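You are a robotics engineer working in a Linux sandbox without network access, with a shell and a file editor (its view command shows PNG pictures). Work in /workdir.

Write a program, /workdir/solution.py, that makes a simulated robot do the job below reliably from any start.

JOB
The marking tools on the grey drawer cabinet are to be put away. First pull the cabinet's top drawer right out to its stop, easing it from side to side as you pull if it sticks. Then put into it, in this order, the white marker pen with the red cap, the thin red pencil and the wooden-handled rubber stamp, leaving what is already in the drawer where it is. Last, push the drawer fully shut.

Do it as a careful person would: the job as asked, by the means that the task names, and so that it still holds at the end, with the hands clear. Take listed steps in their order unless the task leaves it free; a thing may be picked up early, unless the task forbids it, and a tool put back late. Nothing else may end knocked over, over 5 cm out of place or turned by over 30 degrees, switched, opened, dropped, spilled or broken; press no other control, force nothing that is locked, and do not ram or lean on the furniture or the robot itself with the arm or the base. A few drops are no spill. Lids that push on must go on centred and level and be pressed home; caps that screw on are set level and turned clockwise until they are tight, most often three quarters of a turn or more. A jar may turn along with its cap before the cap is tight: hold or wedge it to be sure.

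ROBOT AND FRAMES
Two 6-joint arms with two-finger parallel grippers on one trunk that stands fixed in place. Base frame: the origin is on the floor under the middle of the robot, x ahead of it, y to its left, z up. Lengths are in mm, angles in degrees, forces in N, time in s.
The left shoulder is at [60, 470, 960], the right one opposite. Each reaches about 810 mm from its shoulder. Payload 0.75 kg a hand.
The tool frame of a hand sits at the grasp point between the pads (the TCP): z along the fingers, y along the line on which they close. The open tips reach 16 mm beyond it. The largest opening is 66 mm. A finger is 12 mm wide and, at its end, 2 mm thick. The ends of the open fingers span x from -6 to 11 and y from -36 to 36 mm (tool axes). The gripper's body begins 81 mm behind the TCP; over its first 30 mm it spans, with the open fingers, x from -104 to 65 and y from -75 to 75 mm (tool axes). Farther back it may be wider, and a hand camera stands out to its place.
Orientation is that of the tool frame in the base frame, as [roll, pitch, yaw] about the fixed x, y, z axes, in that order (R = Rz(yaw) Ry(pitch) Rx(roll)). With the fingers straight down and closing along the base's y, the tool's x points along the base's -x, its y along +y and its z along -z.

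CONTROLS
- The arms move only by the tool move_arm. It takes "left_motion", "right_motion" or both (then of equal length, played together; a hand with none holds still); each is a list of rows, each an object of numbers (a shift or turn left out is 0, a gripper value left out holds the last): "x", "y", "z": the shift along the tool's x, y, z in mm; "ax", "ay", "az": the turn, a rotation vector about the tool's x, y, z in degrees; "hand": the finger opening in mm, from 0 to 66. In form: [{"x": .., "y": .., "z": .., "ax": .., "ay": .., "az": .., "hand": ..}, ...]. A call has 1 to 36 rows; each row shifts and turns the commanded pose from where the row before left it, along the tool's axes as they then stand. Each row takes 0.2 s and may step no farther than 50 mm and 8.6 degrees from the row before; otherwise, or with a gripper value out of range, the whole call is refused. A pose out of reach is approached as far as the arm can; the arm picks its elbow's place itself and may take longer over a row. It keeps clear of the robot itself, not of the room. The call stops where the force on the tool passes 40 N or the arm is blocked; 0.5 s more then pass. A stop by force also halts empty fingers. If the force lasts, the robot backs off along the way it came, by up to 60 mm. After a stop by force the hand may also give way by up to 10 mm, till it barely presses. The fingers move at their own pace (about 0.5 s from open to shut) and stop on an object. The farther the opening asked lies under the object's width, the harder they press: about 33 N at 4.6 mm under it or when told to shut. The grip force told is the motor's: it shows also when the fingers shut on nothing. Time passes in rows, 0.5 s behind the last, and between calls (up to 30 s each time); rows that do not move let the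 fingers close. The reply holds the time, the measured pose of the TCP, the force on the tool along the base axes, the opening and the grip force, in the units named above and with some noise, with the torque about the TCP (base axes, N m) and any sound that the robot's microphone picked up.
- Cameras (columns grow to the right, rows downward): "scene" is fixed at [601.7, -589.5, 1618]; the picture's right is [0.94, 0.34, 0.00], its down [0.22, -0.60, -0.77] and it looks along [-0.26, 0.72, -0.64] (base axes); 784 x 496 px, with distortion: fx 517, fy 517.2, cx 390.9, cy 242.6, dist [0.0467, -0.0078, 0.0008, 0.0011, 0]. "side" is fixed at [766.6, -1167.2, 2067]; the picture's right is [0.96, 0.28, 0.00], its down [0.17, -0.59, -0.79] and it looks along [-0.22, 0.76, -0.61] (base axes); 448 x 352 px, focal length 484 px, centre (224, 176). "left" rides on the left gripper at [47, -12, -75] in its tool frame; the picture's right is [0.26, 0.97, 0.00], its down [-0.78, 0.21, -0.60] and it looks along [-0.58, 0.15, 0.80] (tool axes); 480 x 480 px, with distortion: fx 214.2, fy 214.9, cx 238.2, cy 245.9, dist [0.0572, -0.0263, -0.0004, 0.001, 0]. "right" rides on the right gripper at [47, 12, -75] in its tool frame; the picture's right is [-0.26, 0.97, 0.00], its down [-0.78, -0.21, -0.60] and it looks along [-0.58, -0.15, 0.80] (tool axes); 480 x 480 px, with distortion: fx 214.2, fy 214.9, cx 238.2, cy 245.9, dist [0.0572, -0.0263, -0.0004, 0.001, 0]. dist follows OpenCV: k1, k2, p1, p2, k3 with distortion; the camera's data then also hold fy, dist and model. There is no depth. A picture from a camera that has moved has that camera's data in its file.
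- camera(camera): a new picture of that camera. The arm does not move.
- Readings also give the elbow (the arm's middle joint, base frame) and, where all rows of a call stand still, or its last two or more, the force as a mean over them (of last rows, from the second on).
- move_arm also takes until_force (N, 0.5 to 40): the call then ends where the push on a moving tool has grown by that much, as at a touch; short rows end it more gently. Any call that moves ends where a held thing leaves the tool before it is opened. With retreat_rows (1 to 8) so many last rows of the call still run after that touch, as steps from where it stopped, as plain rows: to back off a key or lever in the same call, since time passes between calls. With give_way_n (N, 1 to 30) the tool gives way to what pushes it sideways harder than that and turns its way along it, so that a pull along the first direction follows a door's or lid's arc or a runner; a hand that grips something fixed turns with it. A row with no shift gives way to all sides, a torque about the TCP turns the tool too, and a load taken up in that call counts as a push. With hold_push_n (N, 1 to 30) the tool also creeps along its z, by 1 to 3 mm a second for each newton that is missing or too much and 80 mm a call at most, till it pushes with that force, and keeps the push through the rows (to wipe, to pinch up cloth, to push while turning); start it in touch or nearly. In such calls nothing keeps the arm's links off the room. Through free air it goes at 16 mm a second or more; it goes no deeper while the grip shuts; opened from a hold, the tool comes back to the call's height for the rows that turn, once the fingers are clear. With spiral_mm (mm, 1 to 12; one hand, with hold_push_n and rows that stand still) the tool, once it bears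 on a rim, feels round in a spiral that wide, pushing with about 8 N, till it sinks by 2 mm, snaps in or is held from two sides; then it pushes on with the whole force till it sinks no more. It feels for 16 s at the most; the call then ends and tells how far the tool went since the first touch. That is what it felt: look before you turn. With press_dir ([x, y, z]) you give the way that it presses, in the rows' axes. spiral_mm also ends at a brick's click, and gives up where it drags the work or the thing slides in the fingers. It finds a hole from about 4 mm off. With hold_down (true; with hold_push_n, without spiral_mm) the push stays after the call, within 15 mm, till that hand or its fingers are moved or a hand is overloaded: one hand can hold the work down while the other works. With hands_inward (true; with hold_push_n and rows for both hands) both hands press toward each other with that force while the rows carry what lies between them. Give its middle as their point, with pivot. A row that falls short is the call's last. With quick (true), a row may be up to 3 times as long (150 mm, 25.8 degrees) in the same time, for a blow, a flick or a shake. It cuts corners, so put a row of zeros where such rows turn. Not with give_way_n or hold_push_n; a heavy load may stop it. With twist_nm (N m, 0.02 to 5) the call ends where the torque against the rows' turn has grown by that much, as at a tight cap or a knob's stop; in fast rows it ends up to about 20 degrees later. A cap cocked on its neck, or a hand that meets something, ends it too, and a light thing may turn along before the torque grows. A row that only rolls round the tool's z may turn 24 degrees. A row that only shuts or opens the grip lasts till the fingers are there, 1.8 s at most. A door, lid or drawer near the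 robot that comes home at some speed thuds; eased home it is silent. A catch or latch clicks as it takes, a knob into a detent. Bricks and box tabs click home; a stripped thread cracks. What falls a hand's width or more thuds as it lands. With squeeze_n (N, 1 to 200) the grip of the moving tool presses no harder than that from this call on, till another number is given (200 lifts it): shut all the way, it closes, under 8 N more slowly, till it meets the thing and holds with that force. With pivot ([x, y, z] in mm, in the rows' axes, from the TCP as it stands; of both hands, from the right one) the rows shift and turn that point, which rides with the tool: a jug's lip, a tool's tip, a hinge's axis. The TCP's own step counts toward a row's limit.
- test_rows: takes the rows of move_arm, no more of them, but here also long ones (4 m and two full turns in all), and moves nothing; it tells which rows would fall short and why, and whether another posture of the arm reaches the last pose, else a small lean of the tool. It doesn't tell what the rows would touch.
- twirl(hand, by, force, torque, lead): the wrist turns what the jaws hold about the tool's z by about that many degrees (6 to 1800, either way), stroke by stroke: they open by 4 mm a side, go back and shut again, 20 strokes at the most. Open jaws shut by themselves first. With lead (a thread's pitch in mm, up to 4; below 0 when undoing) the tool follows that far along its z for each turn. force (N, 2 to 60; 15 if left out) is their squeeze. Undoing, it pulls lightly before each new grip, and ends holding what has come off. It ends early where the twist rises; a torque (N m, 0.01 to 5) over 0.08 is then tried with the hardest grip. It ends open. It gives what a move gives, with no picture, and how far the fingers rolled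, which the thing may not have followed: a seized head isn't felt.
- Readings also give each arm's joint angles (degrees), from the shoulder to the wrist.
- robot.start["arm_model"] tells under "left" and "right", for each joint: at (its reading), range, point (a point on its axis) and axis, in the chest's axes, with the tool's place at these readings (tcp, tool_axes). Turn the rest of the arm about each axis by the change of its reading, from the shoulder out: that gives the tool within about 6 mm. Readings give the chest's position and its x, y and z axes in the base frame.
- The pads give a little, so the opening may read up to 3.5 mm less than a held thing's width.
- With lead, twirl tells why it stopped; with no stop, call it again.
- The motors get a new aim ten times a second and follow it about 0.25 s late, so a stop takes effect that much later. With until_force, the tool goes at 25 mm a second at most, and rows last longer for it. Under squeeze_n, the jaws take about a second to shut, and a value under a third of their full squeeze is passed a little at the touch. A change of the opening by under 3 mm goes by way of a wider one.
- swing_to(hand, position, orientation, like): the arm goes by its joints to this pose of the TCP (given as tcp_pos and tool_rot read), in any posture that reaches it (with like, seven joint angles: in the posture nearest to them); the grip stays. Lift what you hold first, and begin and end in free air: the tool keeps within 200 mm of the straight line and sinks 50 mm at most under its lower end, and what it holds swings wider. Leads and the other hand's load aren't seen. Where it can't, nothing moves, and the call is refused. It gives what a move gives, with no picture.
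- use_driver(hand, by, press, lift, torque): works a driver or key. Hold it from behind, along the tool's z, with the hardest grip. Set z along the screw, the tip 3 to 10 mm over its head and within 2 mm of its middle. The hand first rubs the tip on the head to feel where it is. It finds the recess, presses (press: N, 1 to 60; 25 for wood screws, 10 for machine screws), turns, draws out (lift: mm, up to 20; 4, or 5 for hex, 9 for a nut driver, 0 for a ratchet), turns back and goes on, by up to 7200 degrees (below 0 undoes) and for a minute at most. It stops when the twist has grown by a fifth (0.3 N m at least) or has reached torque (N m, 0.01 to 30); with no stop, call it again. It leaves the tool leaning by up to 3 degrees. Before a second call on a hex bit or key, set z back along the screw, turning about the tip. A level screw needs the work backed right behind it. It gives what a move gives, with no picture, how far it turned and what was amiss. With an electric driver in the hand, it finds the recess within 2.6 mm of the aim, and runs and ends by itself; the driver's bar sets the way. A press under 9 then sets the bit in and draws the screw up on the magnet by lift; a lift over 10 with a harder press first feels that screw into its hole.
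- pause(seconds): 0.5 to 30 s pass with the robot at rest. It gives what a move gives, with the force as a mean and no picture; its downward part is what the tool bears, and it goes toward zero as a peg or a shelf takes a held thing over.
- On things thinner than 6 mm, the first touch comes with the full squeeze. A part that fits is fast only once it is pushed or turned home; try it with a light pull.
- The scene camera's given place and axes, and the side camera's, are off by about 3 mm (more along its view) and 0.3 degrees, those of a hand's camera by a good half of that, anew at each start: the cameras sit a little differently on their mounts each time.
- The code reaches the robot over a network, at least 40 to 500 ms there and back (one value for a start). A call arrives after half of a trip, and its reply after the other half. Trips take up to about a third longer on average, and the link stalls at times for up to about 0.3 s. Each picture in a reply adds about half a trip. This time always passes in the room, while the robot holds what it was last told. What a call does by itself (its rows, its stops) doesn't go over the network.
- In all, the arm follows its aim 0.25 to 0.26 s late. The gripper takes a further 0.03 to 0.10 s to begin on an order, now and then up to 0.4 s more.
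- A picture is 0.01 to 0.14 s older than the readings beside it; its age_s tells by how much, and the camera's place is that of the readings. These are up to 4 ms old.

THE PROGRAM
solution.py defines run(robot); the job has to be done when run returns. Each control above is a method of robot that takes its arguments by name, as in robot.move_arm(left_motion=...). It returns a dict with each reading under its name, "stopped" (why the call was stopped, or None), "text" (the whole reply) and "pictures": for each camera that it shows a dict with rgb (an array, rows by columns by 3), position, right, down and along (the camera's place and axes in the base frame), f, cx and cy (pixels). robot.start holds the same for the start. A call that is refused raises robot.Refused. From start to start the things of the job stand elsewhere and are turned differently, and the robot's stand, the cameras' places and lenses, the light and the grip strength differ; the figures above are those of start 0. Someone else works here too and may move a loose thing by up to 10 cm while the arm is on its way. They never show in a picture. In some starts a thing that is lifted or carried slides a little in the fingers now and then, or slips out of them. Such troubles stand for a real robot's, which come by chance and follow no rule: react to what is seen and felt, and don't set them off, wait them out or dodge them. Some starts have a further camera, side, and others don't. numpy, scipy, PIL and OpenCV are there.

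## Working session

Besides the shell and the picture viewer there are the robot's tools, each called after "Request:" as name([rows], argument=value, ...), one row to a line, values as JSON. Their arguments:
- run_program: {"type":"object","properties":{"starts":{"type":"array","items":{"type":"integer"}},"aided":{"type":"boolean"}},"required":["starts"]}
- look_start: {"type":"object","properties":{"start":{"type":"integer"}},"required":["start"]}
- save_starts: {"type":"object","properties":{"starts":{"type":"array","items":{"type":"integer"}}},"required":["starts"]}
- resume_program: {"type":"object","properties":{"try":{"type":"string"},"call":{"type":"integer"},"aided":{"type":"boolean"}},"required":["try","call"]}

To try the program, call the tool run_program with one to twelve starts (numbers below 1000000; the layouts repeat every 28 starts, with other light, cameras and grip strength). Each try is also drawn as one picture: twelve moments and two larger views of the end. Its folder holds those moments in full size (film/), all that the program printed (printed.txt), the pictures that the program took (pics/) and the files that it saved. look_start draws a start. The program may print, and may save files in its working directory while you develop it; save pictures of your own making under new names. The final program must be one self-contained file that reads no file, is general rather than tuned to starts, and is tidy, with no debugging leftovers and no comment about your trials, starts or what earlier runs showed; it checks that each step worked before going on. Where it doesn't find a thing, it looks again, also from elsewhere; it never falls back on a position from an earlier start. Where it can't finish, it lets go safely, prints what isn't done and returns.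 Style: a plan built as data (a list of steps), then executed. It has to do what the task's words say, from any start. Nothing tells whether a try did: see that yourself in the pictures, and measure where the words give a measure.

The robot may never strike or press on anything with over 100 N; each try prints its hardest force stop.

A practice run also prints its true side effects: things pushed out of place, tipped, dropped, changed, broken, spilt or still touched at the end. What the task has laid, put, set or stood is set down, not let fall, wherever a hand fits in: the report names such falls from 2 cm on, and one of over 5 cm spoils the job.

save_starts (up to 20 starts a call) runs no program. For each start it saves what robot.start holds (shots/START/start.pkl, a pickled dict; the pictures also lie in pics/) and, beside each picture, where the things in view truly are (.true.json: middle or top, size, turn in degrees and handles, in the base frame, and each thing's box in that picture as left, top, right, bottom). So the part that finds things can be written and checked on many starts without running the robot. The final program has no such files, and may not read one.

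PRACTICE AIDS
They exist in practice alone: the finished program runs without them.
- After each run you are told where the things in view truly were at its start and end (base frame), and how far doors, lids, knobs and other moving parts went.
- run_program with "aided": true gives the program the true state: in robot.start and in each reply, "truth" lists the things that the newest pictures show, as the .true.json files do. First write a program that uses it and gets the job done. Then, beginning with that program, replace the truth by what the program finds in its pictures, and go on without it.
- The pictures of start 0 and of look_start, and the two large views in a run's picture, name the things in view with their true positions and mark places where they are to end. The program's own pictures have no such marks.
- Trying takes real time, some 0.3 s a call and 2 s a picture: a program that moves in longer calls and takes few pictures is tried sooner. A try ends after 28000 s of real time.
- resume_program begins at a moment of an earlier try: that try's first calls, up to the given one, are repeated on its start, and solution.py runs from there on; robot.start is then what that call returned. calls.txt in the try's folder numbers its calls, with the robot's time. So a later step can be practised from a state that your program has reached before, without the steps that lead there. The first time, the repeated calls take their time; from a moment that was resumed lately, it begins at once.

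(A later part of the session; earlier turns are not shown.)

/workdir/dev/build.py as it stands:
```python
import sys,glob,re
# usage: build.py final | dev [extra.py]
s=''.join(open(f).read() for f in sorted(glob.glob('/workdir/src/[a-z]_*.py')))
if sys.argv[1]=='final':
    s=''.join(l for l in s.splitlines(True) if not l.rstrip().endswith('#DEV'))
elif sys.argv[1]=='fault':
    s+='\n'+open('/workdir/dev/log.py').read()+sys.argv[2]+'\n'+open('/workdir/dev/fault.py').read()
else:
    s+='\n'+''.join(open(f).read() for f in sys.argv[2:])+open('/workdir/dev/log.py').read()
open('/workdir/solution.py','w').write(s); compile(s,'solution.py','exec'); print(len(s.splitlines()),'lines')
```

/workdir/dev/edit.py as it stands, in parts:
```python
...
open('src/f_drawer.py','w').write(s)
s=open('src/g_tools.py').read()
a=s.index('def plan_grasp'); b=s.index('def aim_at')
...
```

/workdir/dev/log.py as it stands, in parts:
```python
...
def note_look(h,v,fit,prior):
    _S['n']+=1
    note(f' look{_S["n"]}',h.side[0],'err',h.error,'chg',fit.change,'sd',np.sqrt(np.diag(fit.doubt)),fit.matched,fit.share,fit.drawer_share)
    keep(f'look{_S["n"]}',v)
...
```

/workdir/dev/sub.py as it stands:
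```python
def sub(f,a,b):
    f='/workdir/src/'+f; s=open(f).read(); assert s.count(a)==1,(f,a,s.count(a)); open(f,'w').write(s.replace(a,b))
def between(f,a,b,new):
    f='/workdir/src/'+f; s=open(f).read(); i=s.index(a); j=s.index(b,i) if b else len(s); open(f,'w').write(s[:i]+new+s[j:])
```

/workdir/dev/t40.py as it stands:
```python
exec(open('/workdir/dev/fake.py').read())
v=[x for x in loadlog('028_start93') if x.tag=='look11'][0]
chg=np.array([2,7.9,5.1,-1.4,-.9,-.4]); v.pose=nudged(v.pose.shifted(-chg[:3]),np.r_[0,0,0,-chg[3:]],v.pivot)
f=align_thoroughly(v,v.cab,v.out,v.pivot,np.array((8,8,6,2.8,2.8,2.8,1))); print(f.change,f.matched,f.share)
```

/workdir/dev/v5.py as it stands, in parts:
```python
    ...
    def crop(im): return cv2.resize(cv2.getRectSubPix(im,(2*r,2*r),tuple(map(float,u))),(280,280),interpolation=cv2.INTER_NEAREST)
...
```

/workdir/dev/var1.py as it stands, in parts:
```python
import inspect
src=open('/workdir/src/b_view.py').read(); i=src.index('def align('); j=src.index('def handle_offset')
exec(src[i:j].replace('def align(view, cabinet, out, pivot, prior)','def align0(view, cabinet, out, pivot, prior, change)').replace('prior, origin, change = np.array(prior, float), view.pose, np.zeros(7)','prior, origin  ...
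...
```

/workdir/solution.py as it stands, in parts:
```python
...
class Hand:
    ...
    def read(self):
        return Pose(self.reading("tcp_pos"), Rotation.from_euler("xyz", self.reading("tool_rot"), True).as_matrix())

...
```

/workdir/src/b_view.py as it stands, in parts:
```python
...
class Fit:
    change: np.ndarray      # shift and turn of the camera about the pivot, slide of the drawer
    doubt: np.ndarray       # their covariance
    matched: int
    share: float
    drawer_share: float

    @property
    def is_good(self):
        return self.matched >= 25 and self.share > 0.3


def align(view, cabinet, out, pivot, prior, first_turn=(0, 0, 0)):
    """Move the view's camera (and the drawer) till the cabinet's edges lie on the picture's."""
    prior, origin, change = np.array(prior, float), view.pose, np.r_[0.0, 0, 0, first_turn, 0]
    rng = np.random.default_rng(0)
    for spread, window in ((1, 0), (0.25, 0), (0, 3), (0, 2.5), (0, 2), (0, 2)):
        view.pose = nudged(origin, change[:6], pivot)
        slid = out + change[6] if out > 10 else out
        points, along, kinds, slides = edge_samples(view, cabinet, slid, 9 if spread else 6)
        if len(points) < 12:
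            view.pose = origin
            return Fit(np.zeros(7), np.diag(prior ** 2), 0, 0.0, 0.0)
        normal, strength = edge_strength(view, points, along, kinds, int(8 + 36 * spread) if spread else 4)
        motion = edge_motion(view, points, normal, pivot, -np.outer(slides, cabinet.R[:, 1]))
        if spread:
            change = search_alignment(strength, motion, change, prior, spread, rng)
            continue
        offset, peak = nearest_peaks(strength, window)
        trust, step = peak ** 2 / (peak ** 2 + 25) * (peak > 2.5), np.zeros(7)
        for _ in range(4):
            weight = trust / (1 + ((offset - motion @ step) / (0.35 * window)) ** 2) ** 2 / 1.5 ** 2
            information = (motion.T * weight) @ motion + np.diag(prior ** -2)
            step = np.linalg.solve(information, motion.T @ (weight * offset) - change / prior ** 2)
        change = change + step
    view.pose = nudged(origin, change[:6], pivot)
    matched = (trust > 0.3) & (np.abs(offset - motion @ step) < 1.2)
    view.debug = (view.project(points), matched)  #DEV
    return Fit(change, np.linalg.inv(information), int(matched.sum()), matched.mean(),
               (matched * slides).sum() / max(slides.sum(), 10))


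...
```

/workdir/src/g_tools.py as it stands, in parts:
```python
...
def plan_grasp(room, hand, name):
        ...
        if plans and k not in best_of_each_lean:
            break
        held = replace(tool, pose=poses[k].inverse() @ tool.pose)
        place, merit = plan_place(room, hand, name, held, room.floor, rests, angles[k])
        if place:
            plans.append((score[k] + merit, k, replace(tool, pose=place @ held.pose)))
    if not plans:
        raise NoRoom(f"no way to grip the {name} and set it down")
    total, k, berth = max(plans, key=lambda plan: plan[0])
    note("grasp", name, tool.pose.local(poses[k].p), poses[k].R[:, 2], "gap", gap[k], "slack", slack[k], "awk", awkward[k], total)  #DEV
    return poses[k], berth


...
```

```bash
cd /workdir; python3 - <<'E'
exec(open('dev/sub.py').read())
sub('g_tools.py','total, k, berth = max(plans','_, k, berth = max(plans')
sub('g_tools.py','awkward[k], total)  #DEV','awkward[k])  #DEV')
sub('b_view.py','    drawer_share: float\n','')
sub('b_view.py','np.diag(prior ** 2), 0, 0.0, 0.0)','np.diag(prior ** 2), 0, 0.0)')
sub('b_view.py','''matched.mean(),
               (matched * slides).sum() / max(slides.sum(), 10))''','matched.mean())')
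E
sed -i 's/,fit.drawer_share)/)/' dev/log.py; python dev/build.py final; python dev/unused.py; python dev/t40.py; sed -n '/^def probes/,/^class Surface/p' solution.py | head -80; sed -n '/^    def spare/,/^class Hand/p' solution.py
```

```text
1802 lines
def __getitem__
def __matmul__
set()
[ 3.1 -1.3 -2.3  3.5 -0.3 -1.2  0. ] 151 0.6832579185520362
def probes(shape):
    """A few points inside the tool, with their colours and weights."""
    rows = []
    for points, colour in shape.parts:
        middle = points.mean(0)
        axis = np.argmax(np.ptp(points, axis=0))
        length = np.ptp(points[:, axis])
        for t in np.linspace(-0.42, 0.42, int(length // 12) + 2):
            rows.append([*(middle + np.eye(3)[axis] * t * length), colour, COLOUR_WEIGHT[colour]])
    rows = np.array(rows)
    return rows[:, :3], rows[:, 3].astype(int), rows[:, 4]


def find_shape(view, evidence, shape, surface):
    """The best sightings of a tool that rests on the surface in this way."""
    points, colours, weights = probes(shape)
    anchor, colour = shape.parts[0][0].mean(0), shape.parts[0][1]
    pixels = np.argwhere(evidence[colour] > 0.3)[:, ::-1]
    if len(pixels) < 8:
        return []
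    places = view.on_level(pixels, surface.level + shape.height + anchor[2])
    places = places[~np.isnan(places[:, 0])]
    places = places[surface.holds(places, 60)]
    places = places[np.unique(np.rint(places / 3), axis=0, return_index=True)[1]]
    if len(places) < 3:
        return []
    places = places[::len(places) // 700 + 1]
    R = turn(np.outer(np.arange(0, 360, 3.0), UP))
    tries = Pose(places[:, None] - R @ anchor, np.broadcast_to(R, (len(places), *R.shape)))
    score = np.zeros(tries.p.shape[:2])
    soft = [cv2.GaussianBlur(e, (0, 0), 0.8) for e in evidence]
    for point, own, weight in zip(points, colours, weights):
        score += weight * view.sample(soft[own], view.project(tries.p + R @ point))
    score[~surface.holds(tries.p, 8)] = -np.inf
    found = []
    for _ in range(2):
        best = np.unravel_index(np.argmax(score), score.shape)
        if score[best] < 0.15 * weights.sum():
            break
        first = tries[best]
        score[(np.linalg.norm(tries.p - first.p, axis=-1) < 15) & (R[:, :, 0] @ first.R[:, 0] > 0.8)] = -np.inf
        found.append(fit_shape(view, evidence, shape, first))
    return found


class Surface:
    def spare(self, points, tools):
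        """How far each point lies, seen from above, from the tools and from all that hasn't shown bare."""
        def cell(places):
            return (self.frame.local(places)[..., :2] - self.corner) / self.CELL + 1

        bare = np.pad((self.clutter != 0) & ~self.patches(self.clutter > 0), 1).astype(np.uint8)
        for tool in tools:
            if tool.pose.p[2] < self.level + 80:
                outline = tool.pose.place(block(np.subtract(tool.shape.low, 6), np.add(tool.shape.high, 6)))
                cv2.fillConvexPoly(bare, cv2.convexHull(np.rint(cell(outline)).astype(np.int32)), 0)
        return View.sample(cv2.distanceTransform(bare, cv2.DIST_L2, 5) * self.CELL, cell(points))

# ---------------------------------------------------------------- a hand

STICTION = np.array([0.22, 1.0, 0.55, 0.22, 0.3, 0.25])     # degrees by which a joint trails its aim


class Hand:
```

Request:
run_program(starts=[101,177,1000,2024,31415,27182,141421,4102,55555,700001,987654,333335])

```text
start 101: the program ran to its end; ended at 286 s after 163 calls; force stops 2, the hardest at 40 N; side effects: none; picture: runs/030_start101/film.png
truly, at the start (base frame, mm): top decal cabinet drawer middle [341.0, 861.0, 855.0], slid to 0.0 (shut 0.0, open 365.0); marker pen middle [373.0, 882.0, 959.0], turned 146.0 degrees; pencil middle [124.0, 932.0, 954.0], turned -158.0 degrees; rubber stamp middle [272.0, 793.0, 988.0], turned -105.0 degrees
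truly, at the end (base frame, mm): top decal cabinet drawer middle [342.0, 861.0, 855.0], slid to 0.2 (shut 0.0, open 365.0); marker pen middle [253.0, 987.0, 837.0], turned 106.0 degrees; pencil middle [328.0, 869.0, 832.0], turned 105.0 degrees; rubber stamp middle [220.0, 865.0, 867.0], turned -46.0 degrees
truly, parts that move: top decal cabinet drawer slides from 0 (shut) to 365 (open) mm: 0 at the start, 0 to 365 on the way, 0.2 at the end; second decal cabinet drawer slides from 0 (shut) to 365 (open) mm: 0 at the start, 0 to 0 on the way, 0 at the end; third decal cabinet drawer slides from 0 (shut) to 365 (open) mm: 0 at the start, 0 to 0 on the way, 0 at the end; fourth decal cabinet drawer slides from 0 (shut) to 365 (open) mm: 0 at the start, 0 to 0 on the way, 0 at the end
done: find the cabinet
done: pull the top drawer out to its stop
done: look at the top and into the drawer
done: share out the room in the drawer
done: put the marker pen into the drawer
done: put the pencil into the drawer
done: put the rubber stamp into the drawer
done: push the drawer shut

start 177: the program ran to its end; ended at 368 s after 173 calls; force stops 0; side effects: none; picture: runs/030_start177/film.png
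truly, at the start (base frame, mm): top decal cabinet drawer middle [600.0, 317.0, 855.0], slid to 0.0 (shut 0.0, open 365.0); marker pen middle [551.0, 283.0, 959.0], turned 90.0 degrees; pencil middle [444.0, 331.0, 954.0], turned 38.0 degrees; rubber stamp middle [443.0, 232.0, 988.0], turned -34.0 degrees
truly, at the end (base frame, mm): top decal cabinet drawer middle [600.0, 317.0, 855.0], slid to 0.2 (shut 0.0, open 365.0); marker pen middle [586.0, 462.0, 838.0], turned 165.0 degrees; pencil middle [519.0, 435.0, 832.0], turned 135.0 degrees; rubber stamp middle [486.0, 389.0, 867.0], turned 77.0 degrees; measuring jug middle [410.0, -760.0, 952.0], turned -130.0 degrees; wad of backing paper middle [121.0, -722.0, 898.0], turned -90.0 degrees; large rubber squeegee middle [524.0, 328.0, 831.0], turned -70.0 degrees
truly, parts that move: top decal cabinet drawer slides from 0 (shut) to 365 (open) mm: 0 at the start, 0 to 365 on the way, 0.2 at the end; second decal cabinet drawer slides from 0 (shut) to 365 (open) mm: 0 at the start, 0 to 0 on the way, 0 at the end; third decal cabinet drawer slides from 0 (shut) to 365 (open) mm: 0 at the start, 0 to 0 on the way, 0 at the end; fourth decal cabinet drawer slides from 0 (shut) to 365 (open) mm: 0 at the start, 0 to 0 on the way, 0 at the end
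done: find the cabinet
done: pull the top drawer out to its stop
done: look at the top and into the drawer
done: share out the room in the drawer
done: put the marker pen into the drawer
done: put the pencil into the drawer
done: put the rubber stamp into the drawer
done: push the drawer shut

start 1000: the program ran to its end; ended at 272 s after 144 calls; force stops 0; side effects: none; picture: runs/030_start1000/film.png
truly, at the start (base frame, mm): top decal cabinet drawer middle [450.0, 317.0, 855.0], slid to 0.0 (shut 0.0, open 365.0); marker pen middle [402.0, 221.0, 959.0], turned -13.0 degrees; pencil middle [404.0, 498.0, 954.0], turned -63.0 degrees; rubber stamp middle [307.0, 441.0, 988.0], turned -171.0 degrees; measuring jug middle [260.0, -760.0, 952.0], turned -130.0 degrees; kettle lid middle [475.0, -777.0, 1095.0], turned to -0.0 degrees (shut 0.0, open 82.0); kettle switch middle [366.0, -792.0, 918.0], turned to 0.0 degrees (shut 0.0, open 14.0); kettle middle [465.0, -803.0, 994.0], turned -110.0 degrees; tape dispenser middle [580.0, 541.0, 986.0], turned -90.0 degrees; kettle base middle [476.0, -773.0, 891.0], turned -110.0 degrees; second decal cabinet drawer middle [450.0, 317.0, 742.0], slid to 0.0 (shut 0.0, open 365.0)
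truly, at the end (base frame, mm): top decal cabinet drawer middle [450.0, 317.0, 855.0], slid to -0.0 (shut 0.0, open 365.0); marker pen middle [423.0, 456.0, 837.0], turned 15.0 degrees; pencil middle [398.0, 399.0, 832.0], turned 12.0 degrees; rubber stamp middle [393.0, 499.0, 867.0], turned -155.0 degrees; tape dispenser middle [580.0, 541.0, 986.0], turned -90.0 degrees; measuring jug middle [260.0, -760.0, 952.0], turned -130.0 degrees; kettle lid middle [475.0, -777.0, 1095.0], turned to -0.0 degrees (shut 0.0, open 82.0); large rubber squeegee middle [374.0, 328.0, 831.0], turned -70.0 degrees; kettle switch middle [366.0, -792.0, 918.0], turned to 0.0 degrees (shut 0.0, open 14.0); magnifying glass middle [530.0, 372.0, 837.0], turned -90.0 degrees; kettle middle [465.0, -803.0, 994.0], turned -110.0 degrees
truly, parts that move: top decal cabinet drawer slides from 0 (shut) to 365 (open) mm: 0 at the start, 0 to 365 on the way, -0 at the end; kettle lid turns from 0 (shut) to 82 (open) degrees: -0 at the start, -0 to -0 on the way, -0 at the end; kettle switch turns from 0 (shut) to 14 (open) degrees: 0 at the start, 0 to 0 on the way, 0 at the end; second decal cabinet drawer slides from 0 (shut) to 365 (open) mm: 0 at the start, 0 to 0 on the way, 0 at the end; third decal cabinet drawer slides from 0 (shut) to 365 (open) mm: 0 at the start, 0 to 0 on the way, 0 at the end; fourth decal cabinet drawer slides from 0 (shut) to 365 (open) mm: 0 at the start, 0 to 0 on the way, 0 at the end
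done: find the cabinet
done: pull the top drawer out to its stop
done: look at the top and into the drawer
done: share out the room in the drawer
done: put the marker pen into the drawer
done: put the pencil into the drawer
done: put the rubber stamp into the drawer
done: push the drawer shut

start 2024: the program ran to its end; ended at 271 s after 144 calls; force stops 1, the hardest at 40 N; side effects: none; picture: runs/030_start2024/film.png
truly, at the start (base frame, mm): top decal cabinet drawer middle [500.0, 317.0, 855.0], slid to 0.0 (shut 0.0, open 365.0); marker pen middle [536.0, 313.0, 959.0], turned -154.0 degrees; pencil middle [523.0, 473.0, 954.0], turned 32.0 degrees; rubber stamp middle [330.0, 238.0, 988.0], turned -88.0 degrees; measuring jug middle [310.0, -760.0, 952.0], turned -130.0 degrees; tape dispenser middle [663.0, 500.0, 986.0], turned -90.0 degrees; kettle lid middle [525.0, -777.0, 1095.0], turned to -0.0 degrees (shut 0.0, open 82.0); second decal cabinet drawer middle [500.0, 317.0, 742.0], slid to 0.0 (shut 0.0, open 365.0); kettle switch middle [416.0, -792.0, 918.0], turned to 0.0 degrees (shut 0.0, open 14.0); kettle middle [515.0, -803.0, 994.0], turned -110.0 degrees
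truly, at the end (base frame, mm): top decal cabinet drawer middle [500.0, 317.0, 855.0], slid to -0.0 (shut 0.0, open 365.0); marker pen middle [477.0, 455.0, 838.0], turned 135.0 degrees; pencil middle [405.0, 445.0, 832.0], turned -46.0 degrees; rubber stamp middle [386.0, 397.0, 867.0], turned 119.0 degrees; measuring jug middle [310.0, -760.0, 952.0], turned -130.0 degrees; large rubber squeegee middle [424.0, 328.0, 831.0], turned -70.0 degrees; kettle lid middle [525.0, -777.0, 1095.0], turned to -0.0 degrees (shut 0.0, open 82.0); kettle switch middle [416.0, -792.0, 918.0], turned to 0.0 degrees (shut 0.0, open 14.0); tape dispenser middle [663.0, 500.0, 986.0], turned -90.0 degrees
truly, parts that move: top decal cabinet drawer slides from 0 (shut) to 365 (open) mm: 0 at the start, 0 to 365 on the way, -0 at the end; kettle lid turns from 0 (shut) to 82 (open) degrees: -0 at the start, -0 to -0 on the way, -0 at the end; second decal cabinet drawer slides from 0 (shut) to 365 (open) mm: 0 at the start, 0 to 0 on the way, 0 at the end; kettle switch turns from 0 (shut) to 14 (open) degrees: 0 at the start, 0 to 0 on the way, 0 at the end; third decal cabinet drawer slides from 0 (shut) to 365 (open) mm: 0 at the start, 0 to 0 on the way, 0 at the end; fourth decal cabinet drawer slides from 0 (shut) to 365 (open) mm: 0 at the start, 0 to 0 on the way, 0 at the end
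done: find the cabinet
done: pull the top drawer out to its stop
done: look at the top and into the drawer
done: share out the room in the drawer
done: put the marker pen into the drawer
done: put the pencil into the drawer
done: put the rubber stamp into the drawer
done: push the drawer shut

start 31415: the program ran to its end; ended at 278 s after 134 calls; force stops 0; side effects: none; picture: runs/030_start31415/film.png
truly, at the start (base frame, mm): top decal cabinet drawer middle [500.0, 317.0, 855.0], slid to 0.0 (shut 0.0, open 365.0); marker pen middle [573.0, 298.0, 959.0], turned 16.0 degrees; pencil middle [485.0, 509.0, 954.0], turned -124.0 degrees; rubber stamp middle [371.0, 226.0, 988.0], turned 79.0 degrees; measuring jug middle [310.0, -760.0, 952.0], turned -130.0 degrees; kettle lid middle [525.0, -777.0, 1095.0], turned to -0.0 degrees (shut 0.0, open 82.0); kettle switch middle [416.0, -792.0, 918.0], turned to 0.0 degrees (shut 0.0, open 14.0); kettle middle [515.0, -803.0, 994.0], turned -110.0 degrees
truly, at the end (base frame, mm): top decal cabinet drawer middle [500.0, 317.0, 855.0], slid to 0.7 (shut 0.0, open 365.0); marker pen middle [495.0, 482.0, 837.0], turned 31.0 degrees; pencil middle [463.0, 387.0, 832.0], turned 136.0 degrees; rubber stamp middle [389.0, 401.0, 867.0], turned -45.0 degrees; measuring jug middle [310.0, -760.0, 952.0], turned -130.0 degrees; large rubber squeegee middle [424.0, 327.0, 831.0], turned -70.0 degrees; kettle lid middle [525.0, -777.0, 1095.0], turned to -0.0 degrees (shut 0.0, open 82.0); tape dispenser middle [630.0, 540.0, 986.0], turned -90.0 degrees; kettle switch middle [416.0, -792.0, 918.0], turned to 0.0 degrees (shut 0.0, open 14.0)
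truly, parts that move: top decal cabinet drawer slides from 0 (shut) to 365 (open) mm: 0 at the start, 0 to 365 on the way, 0.7 at the end; kettle lid turns from 0 (shut) to 82 (open) degrees: -0 at the start, -0 to -0 on the way, -0 at the end; kettle switch turns from 0 (shut) to 14 (open) degrees: 0 at the start, 0 to 0 on the way, 0 at the end; second decal cabinet drawer slides from 0 (shut) to 365 (open) mm: 0 at the start, 0 to 0 on the way, 0 at the end; third decal cabinet drawer slides from 0 (shut) to 365 (open) mm: 0 at the start, 0 to 0 on the way, 0 at the end; fourth decal cabinet drawer slides from 0 (shut) to 365 (open) mm: 0 at the start, 0 to 0 on the way, 0 at the end
done: find the cabinet
done: pull the top drawer out to its stop
done: look at the top and into the drawer
done: share out the room in the drawer
done: put the marker pen into the drawer
done: put the pencil into the drawer
done: put the rubber stamp into the drawer
done: push the drawer shut

start 27182: the program ran to its end; ended at 280 s after 138 calls; force stops 0; side effects: none; picture: runs/030_start27182/film.png
truly, at the start (base frame, mm): top decal cabinet drawer middle [500.0, 317.0, 855.0], slid to 0.0 (shut 0.0, open 365.0); marker pen middle [538.0, 224.0, 959.0], turned -16.0 degrees; pencil middle [498.0, 358.0, 954.0], turned -164.0 degrees; rubber stamp middle [407.0, 254.0, 988.0], turned -139.0 degrees; second decal cabinet drawer middle [500.0, 317.0, 742.0], slid to 0.0 (shut 0.0, open 365.0)
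truly, at the end (base frame, mm): top decal cabinet drawer middle [500.0, 317.0, 855.0], slid to -0.0 (shut 0.0, open 365.0); marker pen middle [491.0, 437.0, 837.0], turned -45.0 degrees; pencil middle [447.0, 404.0, 832.0], turned 135.0 degrees; rubber stamp middle [375.0, 408.0, 867.0], turned 119.0 degrees; measuring jug middle [310.0, -760.0, 952.0], turned -130.0 degrees; large rubber squeegee middle [424.0, 328.0, 831.0], turned -70.0 degrees; tape dispenser middle [630.0, 464.0, 986.0], turned -90.0 degrees; kettle lid middle [525.0, -777.0, 1095.0], turned to -0.0 degrees (shut 0.0, open 82.0)
truly, parts that move: top decal cabinet drawer slides from 0 (shut) to 365 (open) mm: 0 at the start, 0 to 365 on the way, -0 at the end; second decal cabinet drawer slides from 0 (shut) to 365 (open) mm: 0 at the start, 0 to 0 on the way, 0 at the end; third decal cabinet drawer slides from 0 (shut) to 365 (open) mm: 0 at the start, 0 to 0 on the way, 0 at the end; fourth decal cabinet drawer slides from 0 (shut) to 365 (open) mm: 0 at the start, 0 to 0 on the way, 0 at the end; kettle switch turns from 0 (shut) to 14 (open) degrees: 0 at the start, 0 to 0 on the way, 0 at the end; kettle lid turns from 0 (shut) to 82 (open) degrees: -0 at the start, -0 to -0 on the way, -0 at the end
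done: find the cabinet
done: pull the top drawer out to its stop
done: look at the top and into the drawer
done: share out the room in the drawer
done: put the marker pen into the drawer
done: put the pencil into the drawer
done: put the rubber stamp into the drawer
done: push the drawer shut

start 141421: the program ran to its end; ended at 286 s after 137 calls; force stops 1, the hardest at 40 N; side effects: none; picture: runs/030_start141421/film.png
truly, at the start (base frame, mm): top decal cabinet drawer middle [500.0, 317.0, 855.0], slid to 0.0 (shut 0.0, open 365.0); marker pen middle [499.0, 350.0, 959.0], turned -134.0 degrees; pencil middle [375.0, 522.0, 954.0], turned -139.0 degrees; rubber stamp middle [340.0, 411.0, 988.0], turned 72.0 degrees; measuring jug middle [310.0, -760.0, 952.0], turned -130.0 degrees; kettle lid middle [525.0, -777.0, 1095.0], turned to -0.0 degrees (shut 0.0, open 82.0); kettle switch middle [416.0, -792.0, 918.0], turned to 0.0 degrees (shut 0.0, open 14.0); kettle middle [515.0, -803.0, 994.0], turned -110.0 degrees; tape dispenser middle [654.0, 500.0, 986.0], turned -90.0 degrees
truly, at the end (base frame, mm): top decal cabinet drawer middle [500.0, 317.0, 855.0], slid to 0.0 (shut 0.0, open 365.0); marker pen middle [498.0, 427.0, 837.0], turned 134.0 degrees; pencil middle [422.0, 430.0, 832.0], turned 134.0 degrees; rubber stamp middle [395.0, 402.0, 867.0], turned -45.0 degrees; measuring jug middle [310.0, -760.0, 952.0], turned -130.0 degrees; kettle lid middle [525.0, -777.0, 1095.0], turned to -0.0 degrees (shut 0.0, open 82.0); large rubber squeegee middle [424.0, 328.0, 831.0], turned -70.0 degrees; tape dispenser middle [654.0, 500.0, 986.0], turned -90.0 degrees; kettle switch middle [416.0, -792.0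, 918.0], turned to 0.0 degrees (shut 0.0, open 14.0); kettle middle [515.0, -803.0, 994.0], turned -110.0 degrees
truly, parts that move: top decal cabinet drawer slides from 0 (shut) to 365 (open) mm: 0 at the start, 0 to 365 on the way, 0 at the end; kettle lid turns from 0 (shut) to 82 (open) degrees: -0 at the start, -0 to -0 on the way, -0 at the end; kettle switch turns from 0 (shut) to 14 (open) degrees: 0 at the start, 0 to 0 on the way, 0 at the end; second decal cabinet drawer slides from 0 (shut) to 365 (open) mm: 0 at the start, 0 to 0 on the way, 0 at the end; third decal cabinet drawer slides from 0 (shut) to 365 (open) mm: 0 at the start, 0 to 0 on the way, 0 at the end; fourth decal cabinet drawer slides from 0 (shut) to 365 (open) mm: 0 at the start, 0 to 0 on the way, 0 at the end
done: find the cabinet
done: pull the top drawer out to its stop
done: look at the top and into the drawer
done: share out the room in the drawer
done: put the marker pen into the drawer
done: put the pencil into the drawer
done: put the rubber stamp into the drawer
done: push the drawer shut

start 4102: the program ran to its end; ended at 286 s after 133 calls; force stops 0; side effects: none; picture: runs/030_start4102/film.png
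truly, at the start (base frame, mm): top decal cabinet drawer middle [500.0, 317.0, 855.0], slid to 0.0 (shut 0.0, open 365.0); marker pen middle [559.0, 257.0, 959.0], turned 164.0 degrees; pencil middle [381.0, 340.0, 954.0], turned -136.0 degrees; rubber stamp middle [412.0, 213.0, 988.0], turned 6.0 degrees; second decal cabinet drawer middle [500.0, 317.0, 742.0], slid to 0.0 (shut 0.0, open 365.0)
truly, at the end (base frame, mm): top decal cabinet drawer middle [500.0, 317.0, 855.0], slid to 0.0 (shut 0.0, open 365.0); marker pen middle [498.0, 428.0, 837.0], turned 137.0 degrees; pencil middle [452.0, 398.0, 832.0], turned -44.0 degrees; rubber stamp middle [387.0, 396.0, 867.0], turned -46.0 degrees; measuring jug middle [310.0, -760.0, 952.0], turned -130.0 degrees; kettle lid middle [525.0, -777.0, 1095.0], turned to -0.0 degrees (shut 0.0, open 82.0); large rubber squeegee middle [424.0, 328.0, 831.0], turned -70.0 degrees; kettle middle [515.0, -803.0, 994.0], turned -110.0 degrees
truly, parts that move: top decal cabinet drawer slides from 0 (shut) to 365 (open) mm: 0 at the start, 0 to 365 on the way, 0 at the end; second decal cabinet drawer slides from 0 (shut) to 365 (open) mm: 0 at the start, 0 to 0 on the way, 0 at the end; third decal cabinet drawer slides from 0 (shut) to 365 (open) mm: 0 at the start, 0 to 0 on the way, 0 at the end; fourth decal cabinet drawer slides from 0 (shut) to 365 (open) mm: 0 at the start, 0 to 0 on the way, 0 at the end; kettle lid turns from 0 (shut) to 82 (open) degrees: -0 at the start, -0 to -0 on the way, -0 at the end
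done: find the cabinet
done: pull the top drawer out to its stop
done: look at the top and into the drawer
done: share out the room in the drawer
done: put the marker pen into the drawer
done: put the pencil into the drawer
done: put the rubber stamp into the drawer
done: push the drawer shut

start 55555: the program ran to its end; ended at 322 s after 144 calls; force stops 1, the hardest at 40 N; side effects: none; picture: runs/030_start55555/film.png
truly, at the start (base frame, mm): top decal cabinet drawer middle [500.0, 317.0, 855.0], slid to 0.0 (shut 0.0, open 365.0); marker pen middle [498.0, 274.0, 959.0], turned -170.0 degrees; pencil middle [390.0, 568.0, 954.0], turned 65.0 degrees; rubber stamp middle [331.0, 412.0, 988.0], turned -139.0 degrees; measuring jug middle [310.0, -760.0, 952.0], turned -130.0 degrees; tape dispenser middle [630.0, 552.0, 986.0], turned -90.0 degrees; kettle lid middle [525.0, -777.0, 1095.0], turned to -0.0 degrees (shut 0.0, open 82.0); second decal cabinet drawer middle [500.0, 317.0, 742.0], slid to 0.0 (shut 0.0, open 365.0); kettle switch middle [416.0, -792.0, 918.0], turned to 0.0 degrees (shut 0.0, open 14.0); kettle middle [515.0, -803.0, 994.0], turned -110.0 degrees
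truly, at the end (base frame, mm): top decal cabinet drawer middle [500.0, 317.0, 855.0], slid to 0.0 (shut 0.0, open 365.0); marker pen middle [510.0, 429.0, 837.0], turned 120.0 degrees; pencil middle [451.0, 412.0, 832.0], turned -45.0 degrees; rubber stamp middle [417.0, 497.0, 867.0], turned -44.0 degrees; measuring jug middle [310.0, -760.0, 952.0], turned -130.0 degrees; kettle lid middle [525.0, -777.0, 1095.0], turned to -0.0 degrees (shut 0.0, open 82.0); large rubber squeegee middle [424.0, 328.0, 831.0], turned -70.0 degrees; kettle switch middle [416.0, -792.0, 918.0], turned to 0.0 degrees (shut 0.0, open 14.0); tape dispenser middle [630.0, 552.0, 986.0], turned -90.0 degrees; kettle middle [515.0, -803.0, 994.0], turned -110.0 degrees
truly, parts that move: top decal cabinet drawer slides from 0 (shut) to 365 (open) mm: 0 at the start, 0 to 365 on the way, 0 at the end; kettle lid turns from 0 (shut) to 82 (open) degrees: -0 at the start, -0 to -0 on the way, -0 at the end; second decal cabinet drawer slides from 0 (shut) to 365 (open) mm: 0 at the start, 0 to 0 on the way, 0 at the end; kettle switch turns from 0 (shut) to 14 (open) degrees: 0 at the start, 0 to 0 on the way, 0 at the end; third decal cabinet drawer slides from 0 (shut) to 365 (open) mm: 0 at the start, 0 to 0 on the way, 0 at the end; fourth decal cabinet drawer slides from 0 (shut) to 365 (open) mm: 0 at the start, 0 to 0 on the way, 0 at the end
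done: find the cabinet
done: pull the top drawer out to its stop
done: look at the top and into the drawer
done: share out the room in the drawer
done: put the marker pen into the drawer
done: put the pencil into the drawer
done: put the rubber stamp into the drawer
done: push the drawer shut

start 700001: the program ran to its end; ended at 329 s after 136 calls; force stops 1, the hardest at 40 N; side effects: none; picture: runs/030_start700001/film.png
truly, at the start (base frame, mm): top decal cabinet drawer middle [500.0, 317.0, 855.0], slid to 0.0 (shut 0.0, open 365.0); marker pen middle [363.0, 216.0, 959.0], turned -162.0 degrees; pencil middle [377.0, 487.0, 954.0], turned -21.0 degrees; rubber stamp middle [322.0, 392.0, 988.0], turned 175.0 degrees; measuring jug middle [310.0, -760.0, 952.0], turned -130.0 degrees; kettle lid middle [525.0, -777.0, 1095.0], turned to -0.0 degrees (shut 0.0, open 82.0); tape dispenser middle [630.0, 558.0, 986.0], turned -90.0 degrees; second decal cabinet drawer middle [500.0, 317.0, 742.0], slid to 0.0 (shut 0.0, open 365.0); kettle switch middle [416.0, -792.0, 918.0], turned to 0.0 degrees (shut 0.0, open 14.0); kettle middle [515.0, -803.0, 994.0], turned -110.0 degrees
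truly, at the end (base frame, mm): top decal cabinet drawer middle [500.0, 317.0, 855.0], slid to -0.0 (shut 0.0, open 365.0); marker pen middle [516.0, 370.0, 836.0], turned 93.0 degrees; pencil middle [444.0, 446.0, 832.0], turned 12.0 degrees; rubber stamp middle [423.0, 400.0, 867.0], turned 20.0 degrees; measuring jug middle [310.0, -760.0, 952.0], turned -130.0 degrees; large rubber squeegee middle [424.0, 328.0, 831.0], turned -70.0 degrees; kettle lid middle [525.0, -777.0, 1095.0], turned to -0.0 degrees (shut 0.0, open 82.0); tape dispenser middle [630.0, 558.0, 986.0], turned -90.0 degrees; kettle switch middle [416.0, -792.0, 918.0], turned to 0.0 degrees (shut 0.0, open 14.0); kettle middle [515.0, -803.0, 994.0], turned -110.0 degrees
truly, parts that move: top decal cabinet drawer slides from 0 (shut) to 365 (open) mm: 0 at the start, 0 to 365 on the way, -0 at the end; kettle lid turns from 0 (shut) to 82 (open) degrees: -0 at the start, -0 to -0 on the way, -0 at the end; second decal cabinet drawer slides from 0 (shut) to 365 (open) mm: 0 at the start, 0 to 0 on the way, 0 at the end; kettle switch turns from 0 (shut) to 14 (open) degrees: 0 at the start, 0 to 0 on the way, 0 at the end; third decal cabinet drawer slides from 0 (shut) to 365 (open) mm: 0 at the start, 0 to 0 on the way, 0 at the end; fourth decal cabinet drawer slides from 0 (shut) to 365 (open) mm: 0 at the start, 0 to 0 on the way, 0 at the end
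done: find the cabinet
done: pull the top drawer out to its stop
done: look at the top and into the drawer
done: share out the room in the drawer
done: put the marker pen into the drawer
done: put the pencil into the drawer
done: put the rubber stamp into the drawer
done: push the drawer shut

start 987654: the program ran to its end; ended at 330 s after 142 calls; force stops 0; side effects: none; picture: runs/030_start987654/film.png
truly, at the start (base frame, mm): top decal cabinet drawer middle [500.0, 317.0, 855.0], slid to 0.0 (shut 0.0, open 365.0); marker pen middle [594.0, 267.0, 959.0], turned 30.0 degrees; pencil middle [429.0, 528.0, 954.0], turned 168.0 degrees; rubber stamp middle [435.0, 238.0, 988.0], turned -28.0 degrees; measuring jug middle [310.0, -760.0, 952.0], turned -130.0 degrees; kettle lid middle [525.0, -777.0, 1095.0], turned to -0.0 degrees (shut 0.0, open 82.0); kettle switch middle [416.0, -792.0, 918.0], turned to 0.0 degrees (shut 0.0, open 14.0); kettle middle [515.0, -803.0, 994.0], turned -110.0 degrees
truly, at the end (base frame, mm): top decal cabinet drawer middle [500.0, 317.0, 855.0], slid to 0.0 (shut 0.0, open 365.0); marker pen middle [498.0, 439.0, 837.0], turned -58.0 degrees; pencil middle [454.0, 413.0, 832.0], turned 135.0 degrees; rubber stamp middle [404.0, 505.0, 867.0], turned -13.0 degrees; measuring jug middle [310.0, -760.0, 952.0], turned -130.0 degrees; large rubber squeegee middle [424.0, 328.0, 831.0], turned -70.0 degrees; kettle lid middle [525.0, -777.0, 1095.0], turned to -0.0 degrees (shut 0.0, open 82.0); kettle switch middle [416.0, -792.0, 918.0], turned to 0.0 degrees (shut 0.0, open 14.0); wad of backing paper middle [21.0, -722.0, 898.0], turned -90.0 degrees
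truly, parts that move: top decal cabinet drawer slides from 0 (shut) to 365 (open) mm: 0 at the start, 0 to 365 on the way, 0 at the end; kettle lid turns from 0 (shut) to 82 (open) degrees: -0 at the start, -0 to -0 on the way, -0 at the end; kettle switch turns from 0 (shut) to 14 (open) degrees: 0 at the start, 0 to 0 on the way, 0 at the end; second decal cabinet drawer slides from 0 (shut) to 365 (open) mm: 0 at the start, 0 to 0 on the way, 0 at the end; third decal cabinet drawer slides from 0 (shut) to 365 (open) mm: 0 at the start, 0 to 0 on the way, 0 at the end; fourth decal cabinet drawer slides from 0 (shut) to 365 (open) mm: 0 at the start, 0 to 0 on the way, 0 at the end
done: find the cabinet
done: pull the top drawer out to its stop
done: look at the top and into the drawer
done: share out the room in the drawer
done: put the marker pen into the drawer
done: put the pencil into the drawer
done: put the rubber stamp into the drawer
done: push the drawer shut

start 333335: the program ran to its end; ended at 332 s after 151 calls; force stops 1, the hardest at 40 N; side effects: none; picture: runs/030_start333335/film.png
truly, at the start (base frame, mm): top decal cabinet drawer middle [500.0, 317.0, 855.0], slid to 0.0 (shut 0.0, open 365.0); marker pen middle [591.0, 340.0, 959.0], turned -95.0 degrees; pencil middle [454.0, 555.0, 954.0], turned -82.0 degrees; rubber stamp middle [403.0, 335.0, 988.0], turned 80.0 degrees; measuring jug middle [310.0, -760.0, 952.0], turned -130.0 degrees; kettle lid middle [525.0, -777.0, 1095.0], turned to -0.0 degrees (shut 0.0, open 82.0); kettle switch middle [416.0, -792.0, 918.0], turned to 0.0 degrees (shut 0.0, open 14.0); kettle middle [515.0, -803.0, 994.0], turned -110.0 degrees
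truly, at the end (base frame, mm): top decal cabinet drawer middle [500.0, 317.0, 855.0], slid to -0.0 (shut 0.0, open 365.0); marker pen middle [466.0, 492.0, 837.0], turned 20.0 degrees; pencil middle [504.0, 340.0, 832.0], turned 107.0 degrees; rubber stamp middle [380.0, 435.0, 867.0], turned -62.0 degrees; measuring jug middle [310.0, -760.0, 952.0], turned -130.0 degrees; large rubber squeegee middle [424.0, 328.0, 831.0], turned -70.0 degrees; kettle lid middle [525.0, -777.0, 1095.0], turned to -0.0 degrees (shut 0.0, open 82.0); tape dispenser middle [630.0, 560.0, 986.0], turned -90.0 degrees; kettle switch middle [416.0, -792.0, 918.0], turned to 0.0 degrees (shut 0.0, open 14.0)
truly, parts that move: top decal cabinet drawer slides from 0 (shut) to 365 (open) mm: 0 at the start, 0 to 365 on the way, -0 at the end; kettle lid turns from 0 (shut) to 82 (open) degrees: -0 at the start, -0 to -0 on the way, -0 at the end; kettle switch turns from 0 (shut) to 14 (open) degrees: 0 at the start, 0 to 0 on the way, 0 at the end; second decal cabinet drawer slides from 0 (shut) to 365 (open) mm: 0 at the start, 0 to 0 on the way, 0 at the end; third decal cabinet drawer slides from 0 (shut) to 365 (open) mm: 0 at the start, 0 to 0 on the way, 0 at the end; fourth decal cabinet drawer slides from 0 (shut) to 365 (open) mm: 0 at the start, 0 to 0 on the way, 0 at the end
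done: find the cabinet
done: pull the top drawer out to its stop
done: look at the top and into the drawer
done: share out the room in the drawer
done: put the marker pen into the drawer
the pencil isn't where it was
done: put the pencil into the drawer
done: put the rubber stamp into the drawer
done: push the drawer shut
```

View /workdir/runs/030_start333335/film.png

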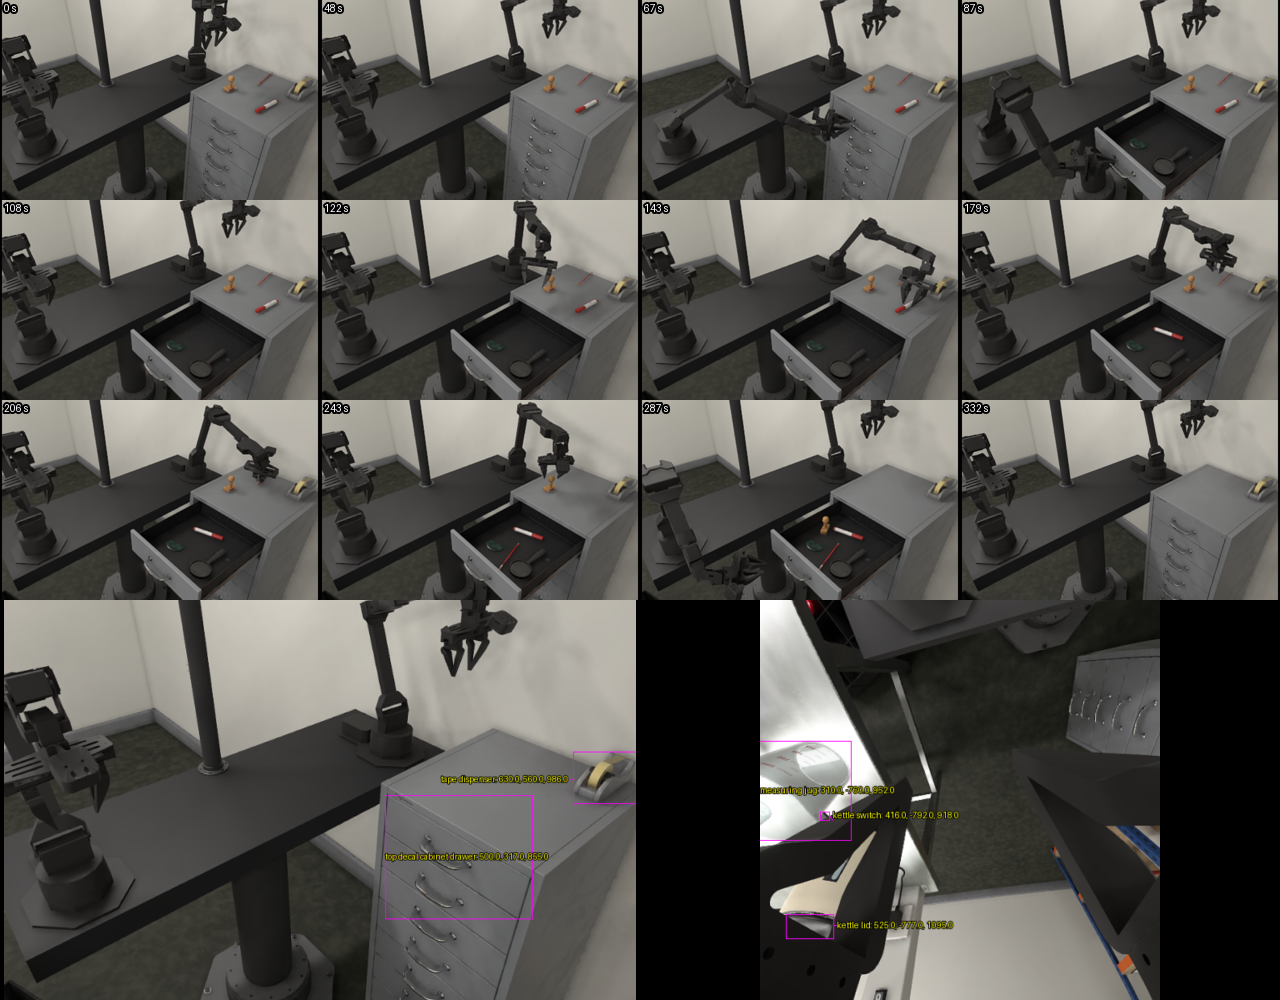

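```bash
cd /workdir; ls runs/030_start333335/pics | grep png | tr '\n' ' '; ls runs/030_start333335/film | tr '\n' ' '; cmp solution.py runs/030_start333335/solution.py && echo same; cp solution.py dev/final_030.py
```

```text
000_left.png 000_right.png 000_scene.png 000_side.png 004_left.png 011_right.png 019_right.png 047_right.png 050_scene.png 051_side.png 053_left.png 057_left.png 060_left.png 062_left.png 074_left.png 076_left.png 086_left.png 089_left.png 091_scene.png 092_side.png 094_left.png 097_left.png 099_left.png 110_left.png 112_left.png 123_left.png 125_left.png 127_left.png 135_left.png 138_left.png 149_left.png 154_right.png 156_right.png 178_right.png 00_0s.png 01_48s.png 02_67s.png 03_87s.png 04_108s.png 05_122s.png 06_143s.png 07_179s.png 08_206s.png 09_243s.png 10_287s.png 11_332s.png same
```

```bash
cd /workdir; python3 - <<'E'
import cv2,numpy as np
d='runs/030_start333335/pics/'
def g(n,crop=None):
    im=cv2.imread(d+n+'.png')
    if crop: im=im[crop[1]:crop[3],crop[0]:crop[2]]
    im=cv2.resize(im,(420,420)); cv2.putText(im,n,(5,410),0,.7,(0,255,255),2); return im
cv2.imwrite('dev/a.png',np.vstack([np.hstack([g('050_scene',(500,110,780,390)),g('091_scene',(500,110,780,390)),g('086_left')]),np.hstack([g('089_left'),g('094_left'),g('097_left')])]))
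E
sed -n 84,100p runs/030_start333335/calls.txt | tr '\n' ';'
```

```text
84 204.6 s move_arm;85 206.0 s move_arm;86 208.0 s move_arm;87 217.2 s move_arm;88 217.5 s camera;89 219.4 s move_arm;90 219.6 s camera;91 220.8 s move_arm;92 222.2 s move_arm;93 223.3 s move_arm;94 224.5 s move_arm;95 225.6 s move_arm;96 226.6 s move_arm;97 228.0 s move_arm;98 229.9 s move_arm;99 231.5 s move_arm;100 231.7 s camera;
```

View /workdir/dev/a.png

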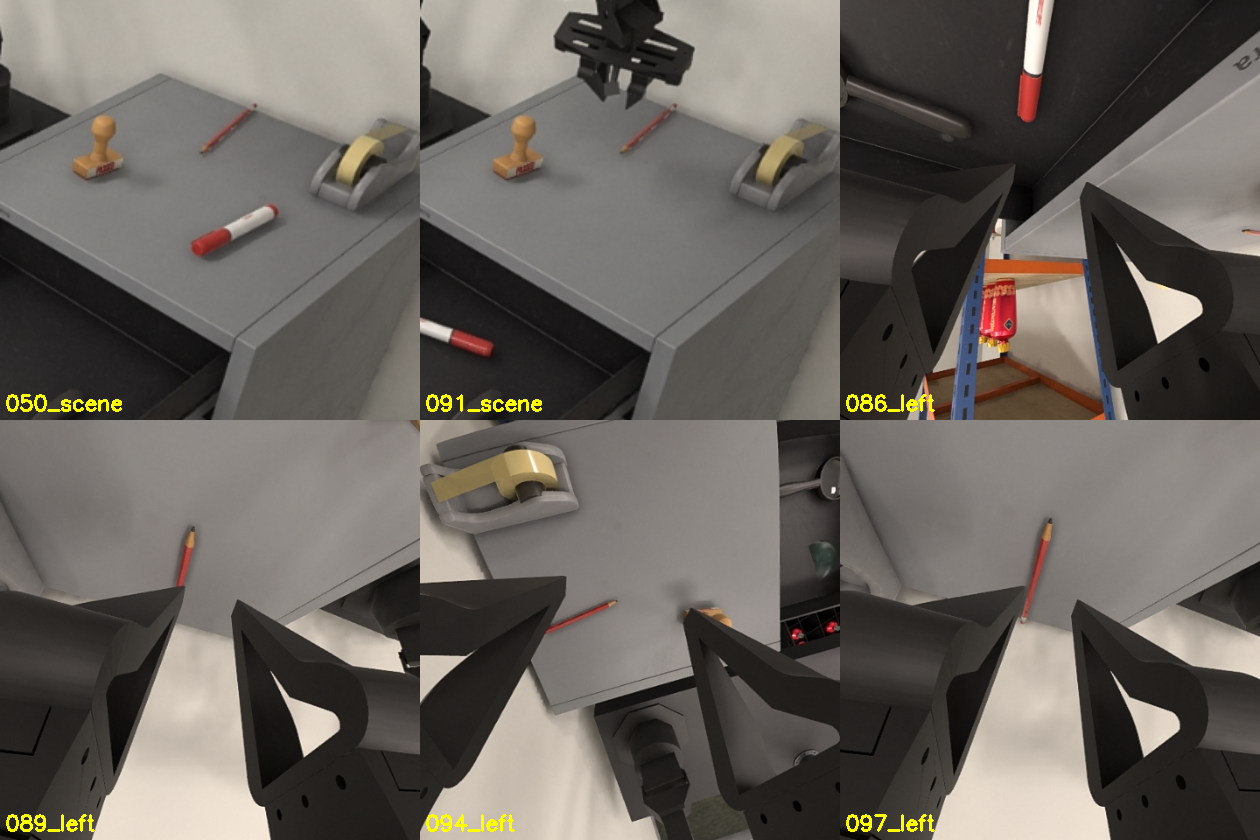

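```bash
cd /workdir; python3 - <<'E'
import cv2,numpy as np,glob
ims=[]
for r in sorted(glob.glob('runs/030_*')):
    fs=sorted(glob.glob(r+'/pics/*_left.png'))
    fs=[f for f in fs]
    f=sorted(glob.glob(r+'/film/*.png'))[10]
    im=cv2.resize(cv2.imread(f),(520,329)); cv2.putText(im,r[14:]+' '+f.split('_')[-1][:-4],(5,320),0,.7,(0,255,255),2); ims.append(im)
cv2.imwrite('dev/a.png',np.vstack([np.hstack(ims[i:i+3]) for i in range(0,12,3)]))
E
```

```text
(no output)
```

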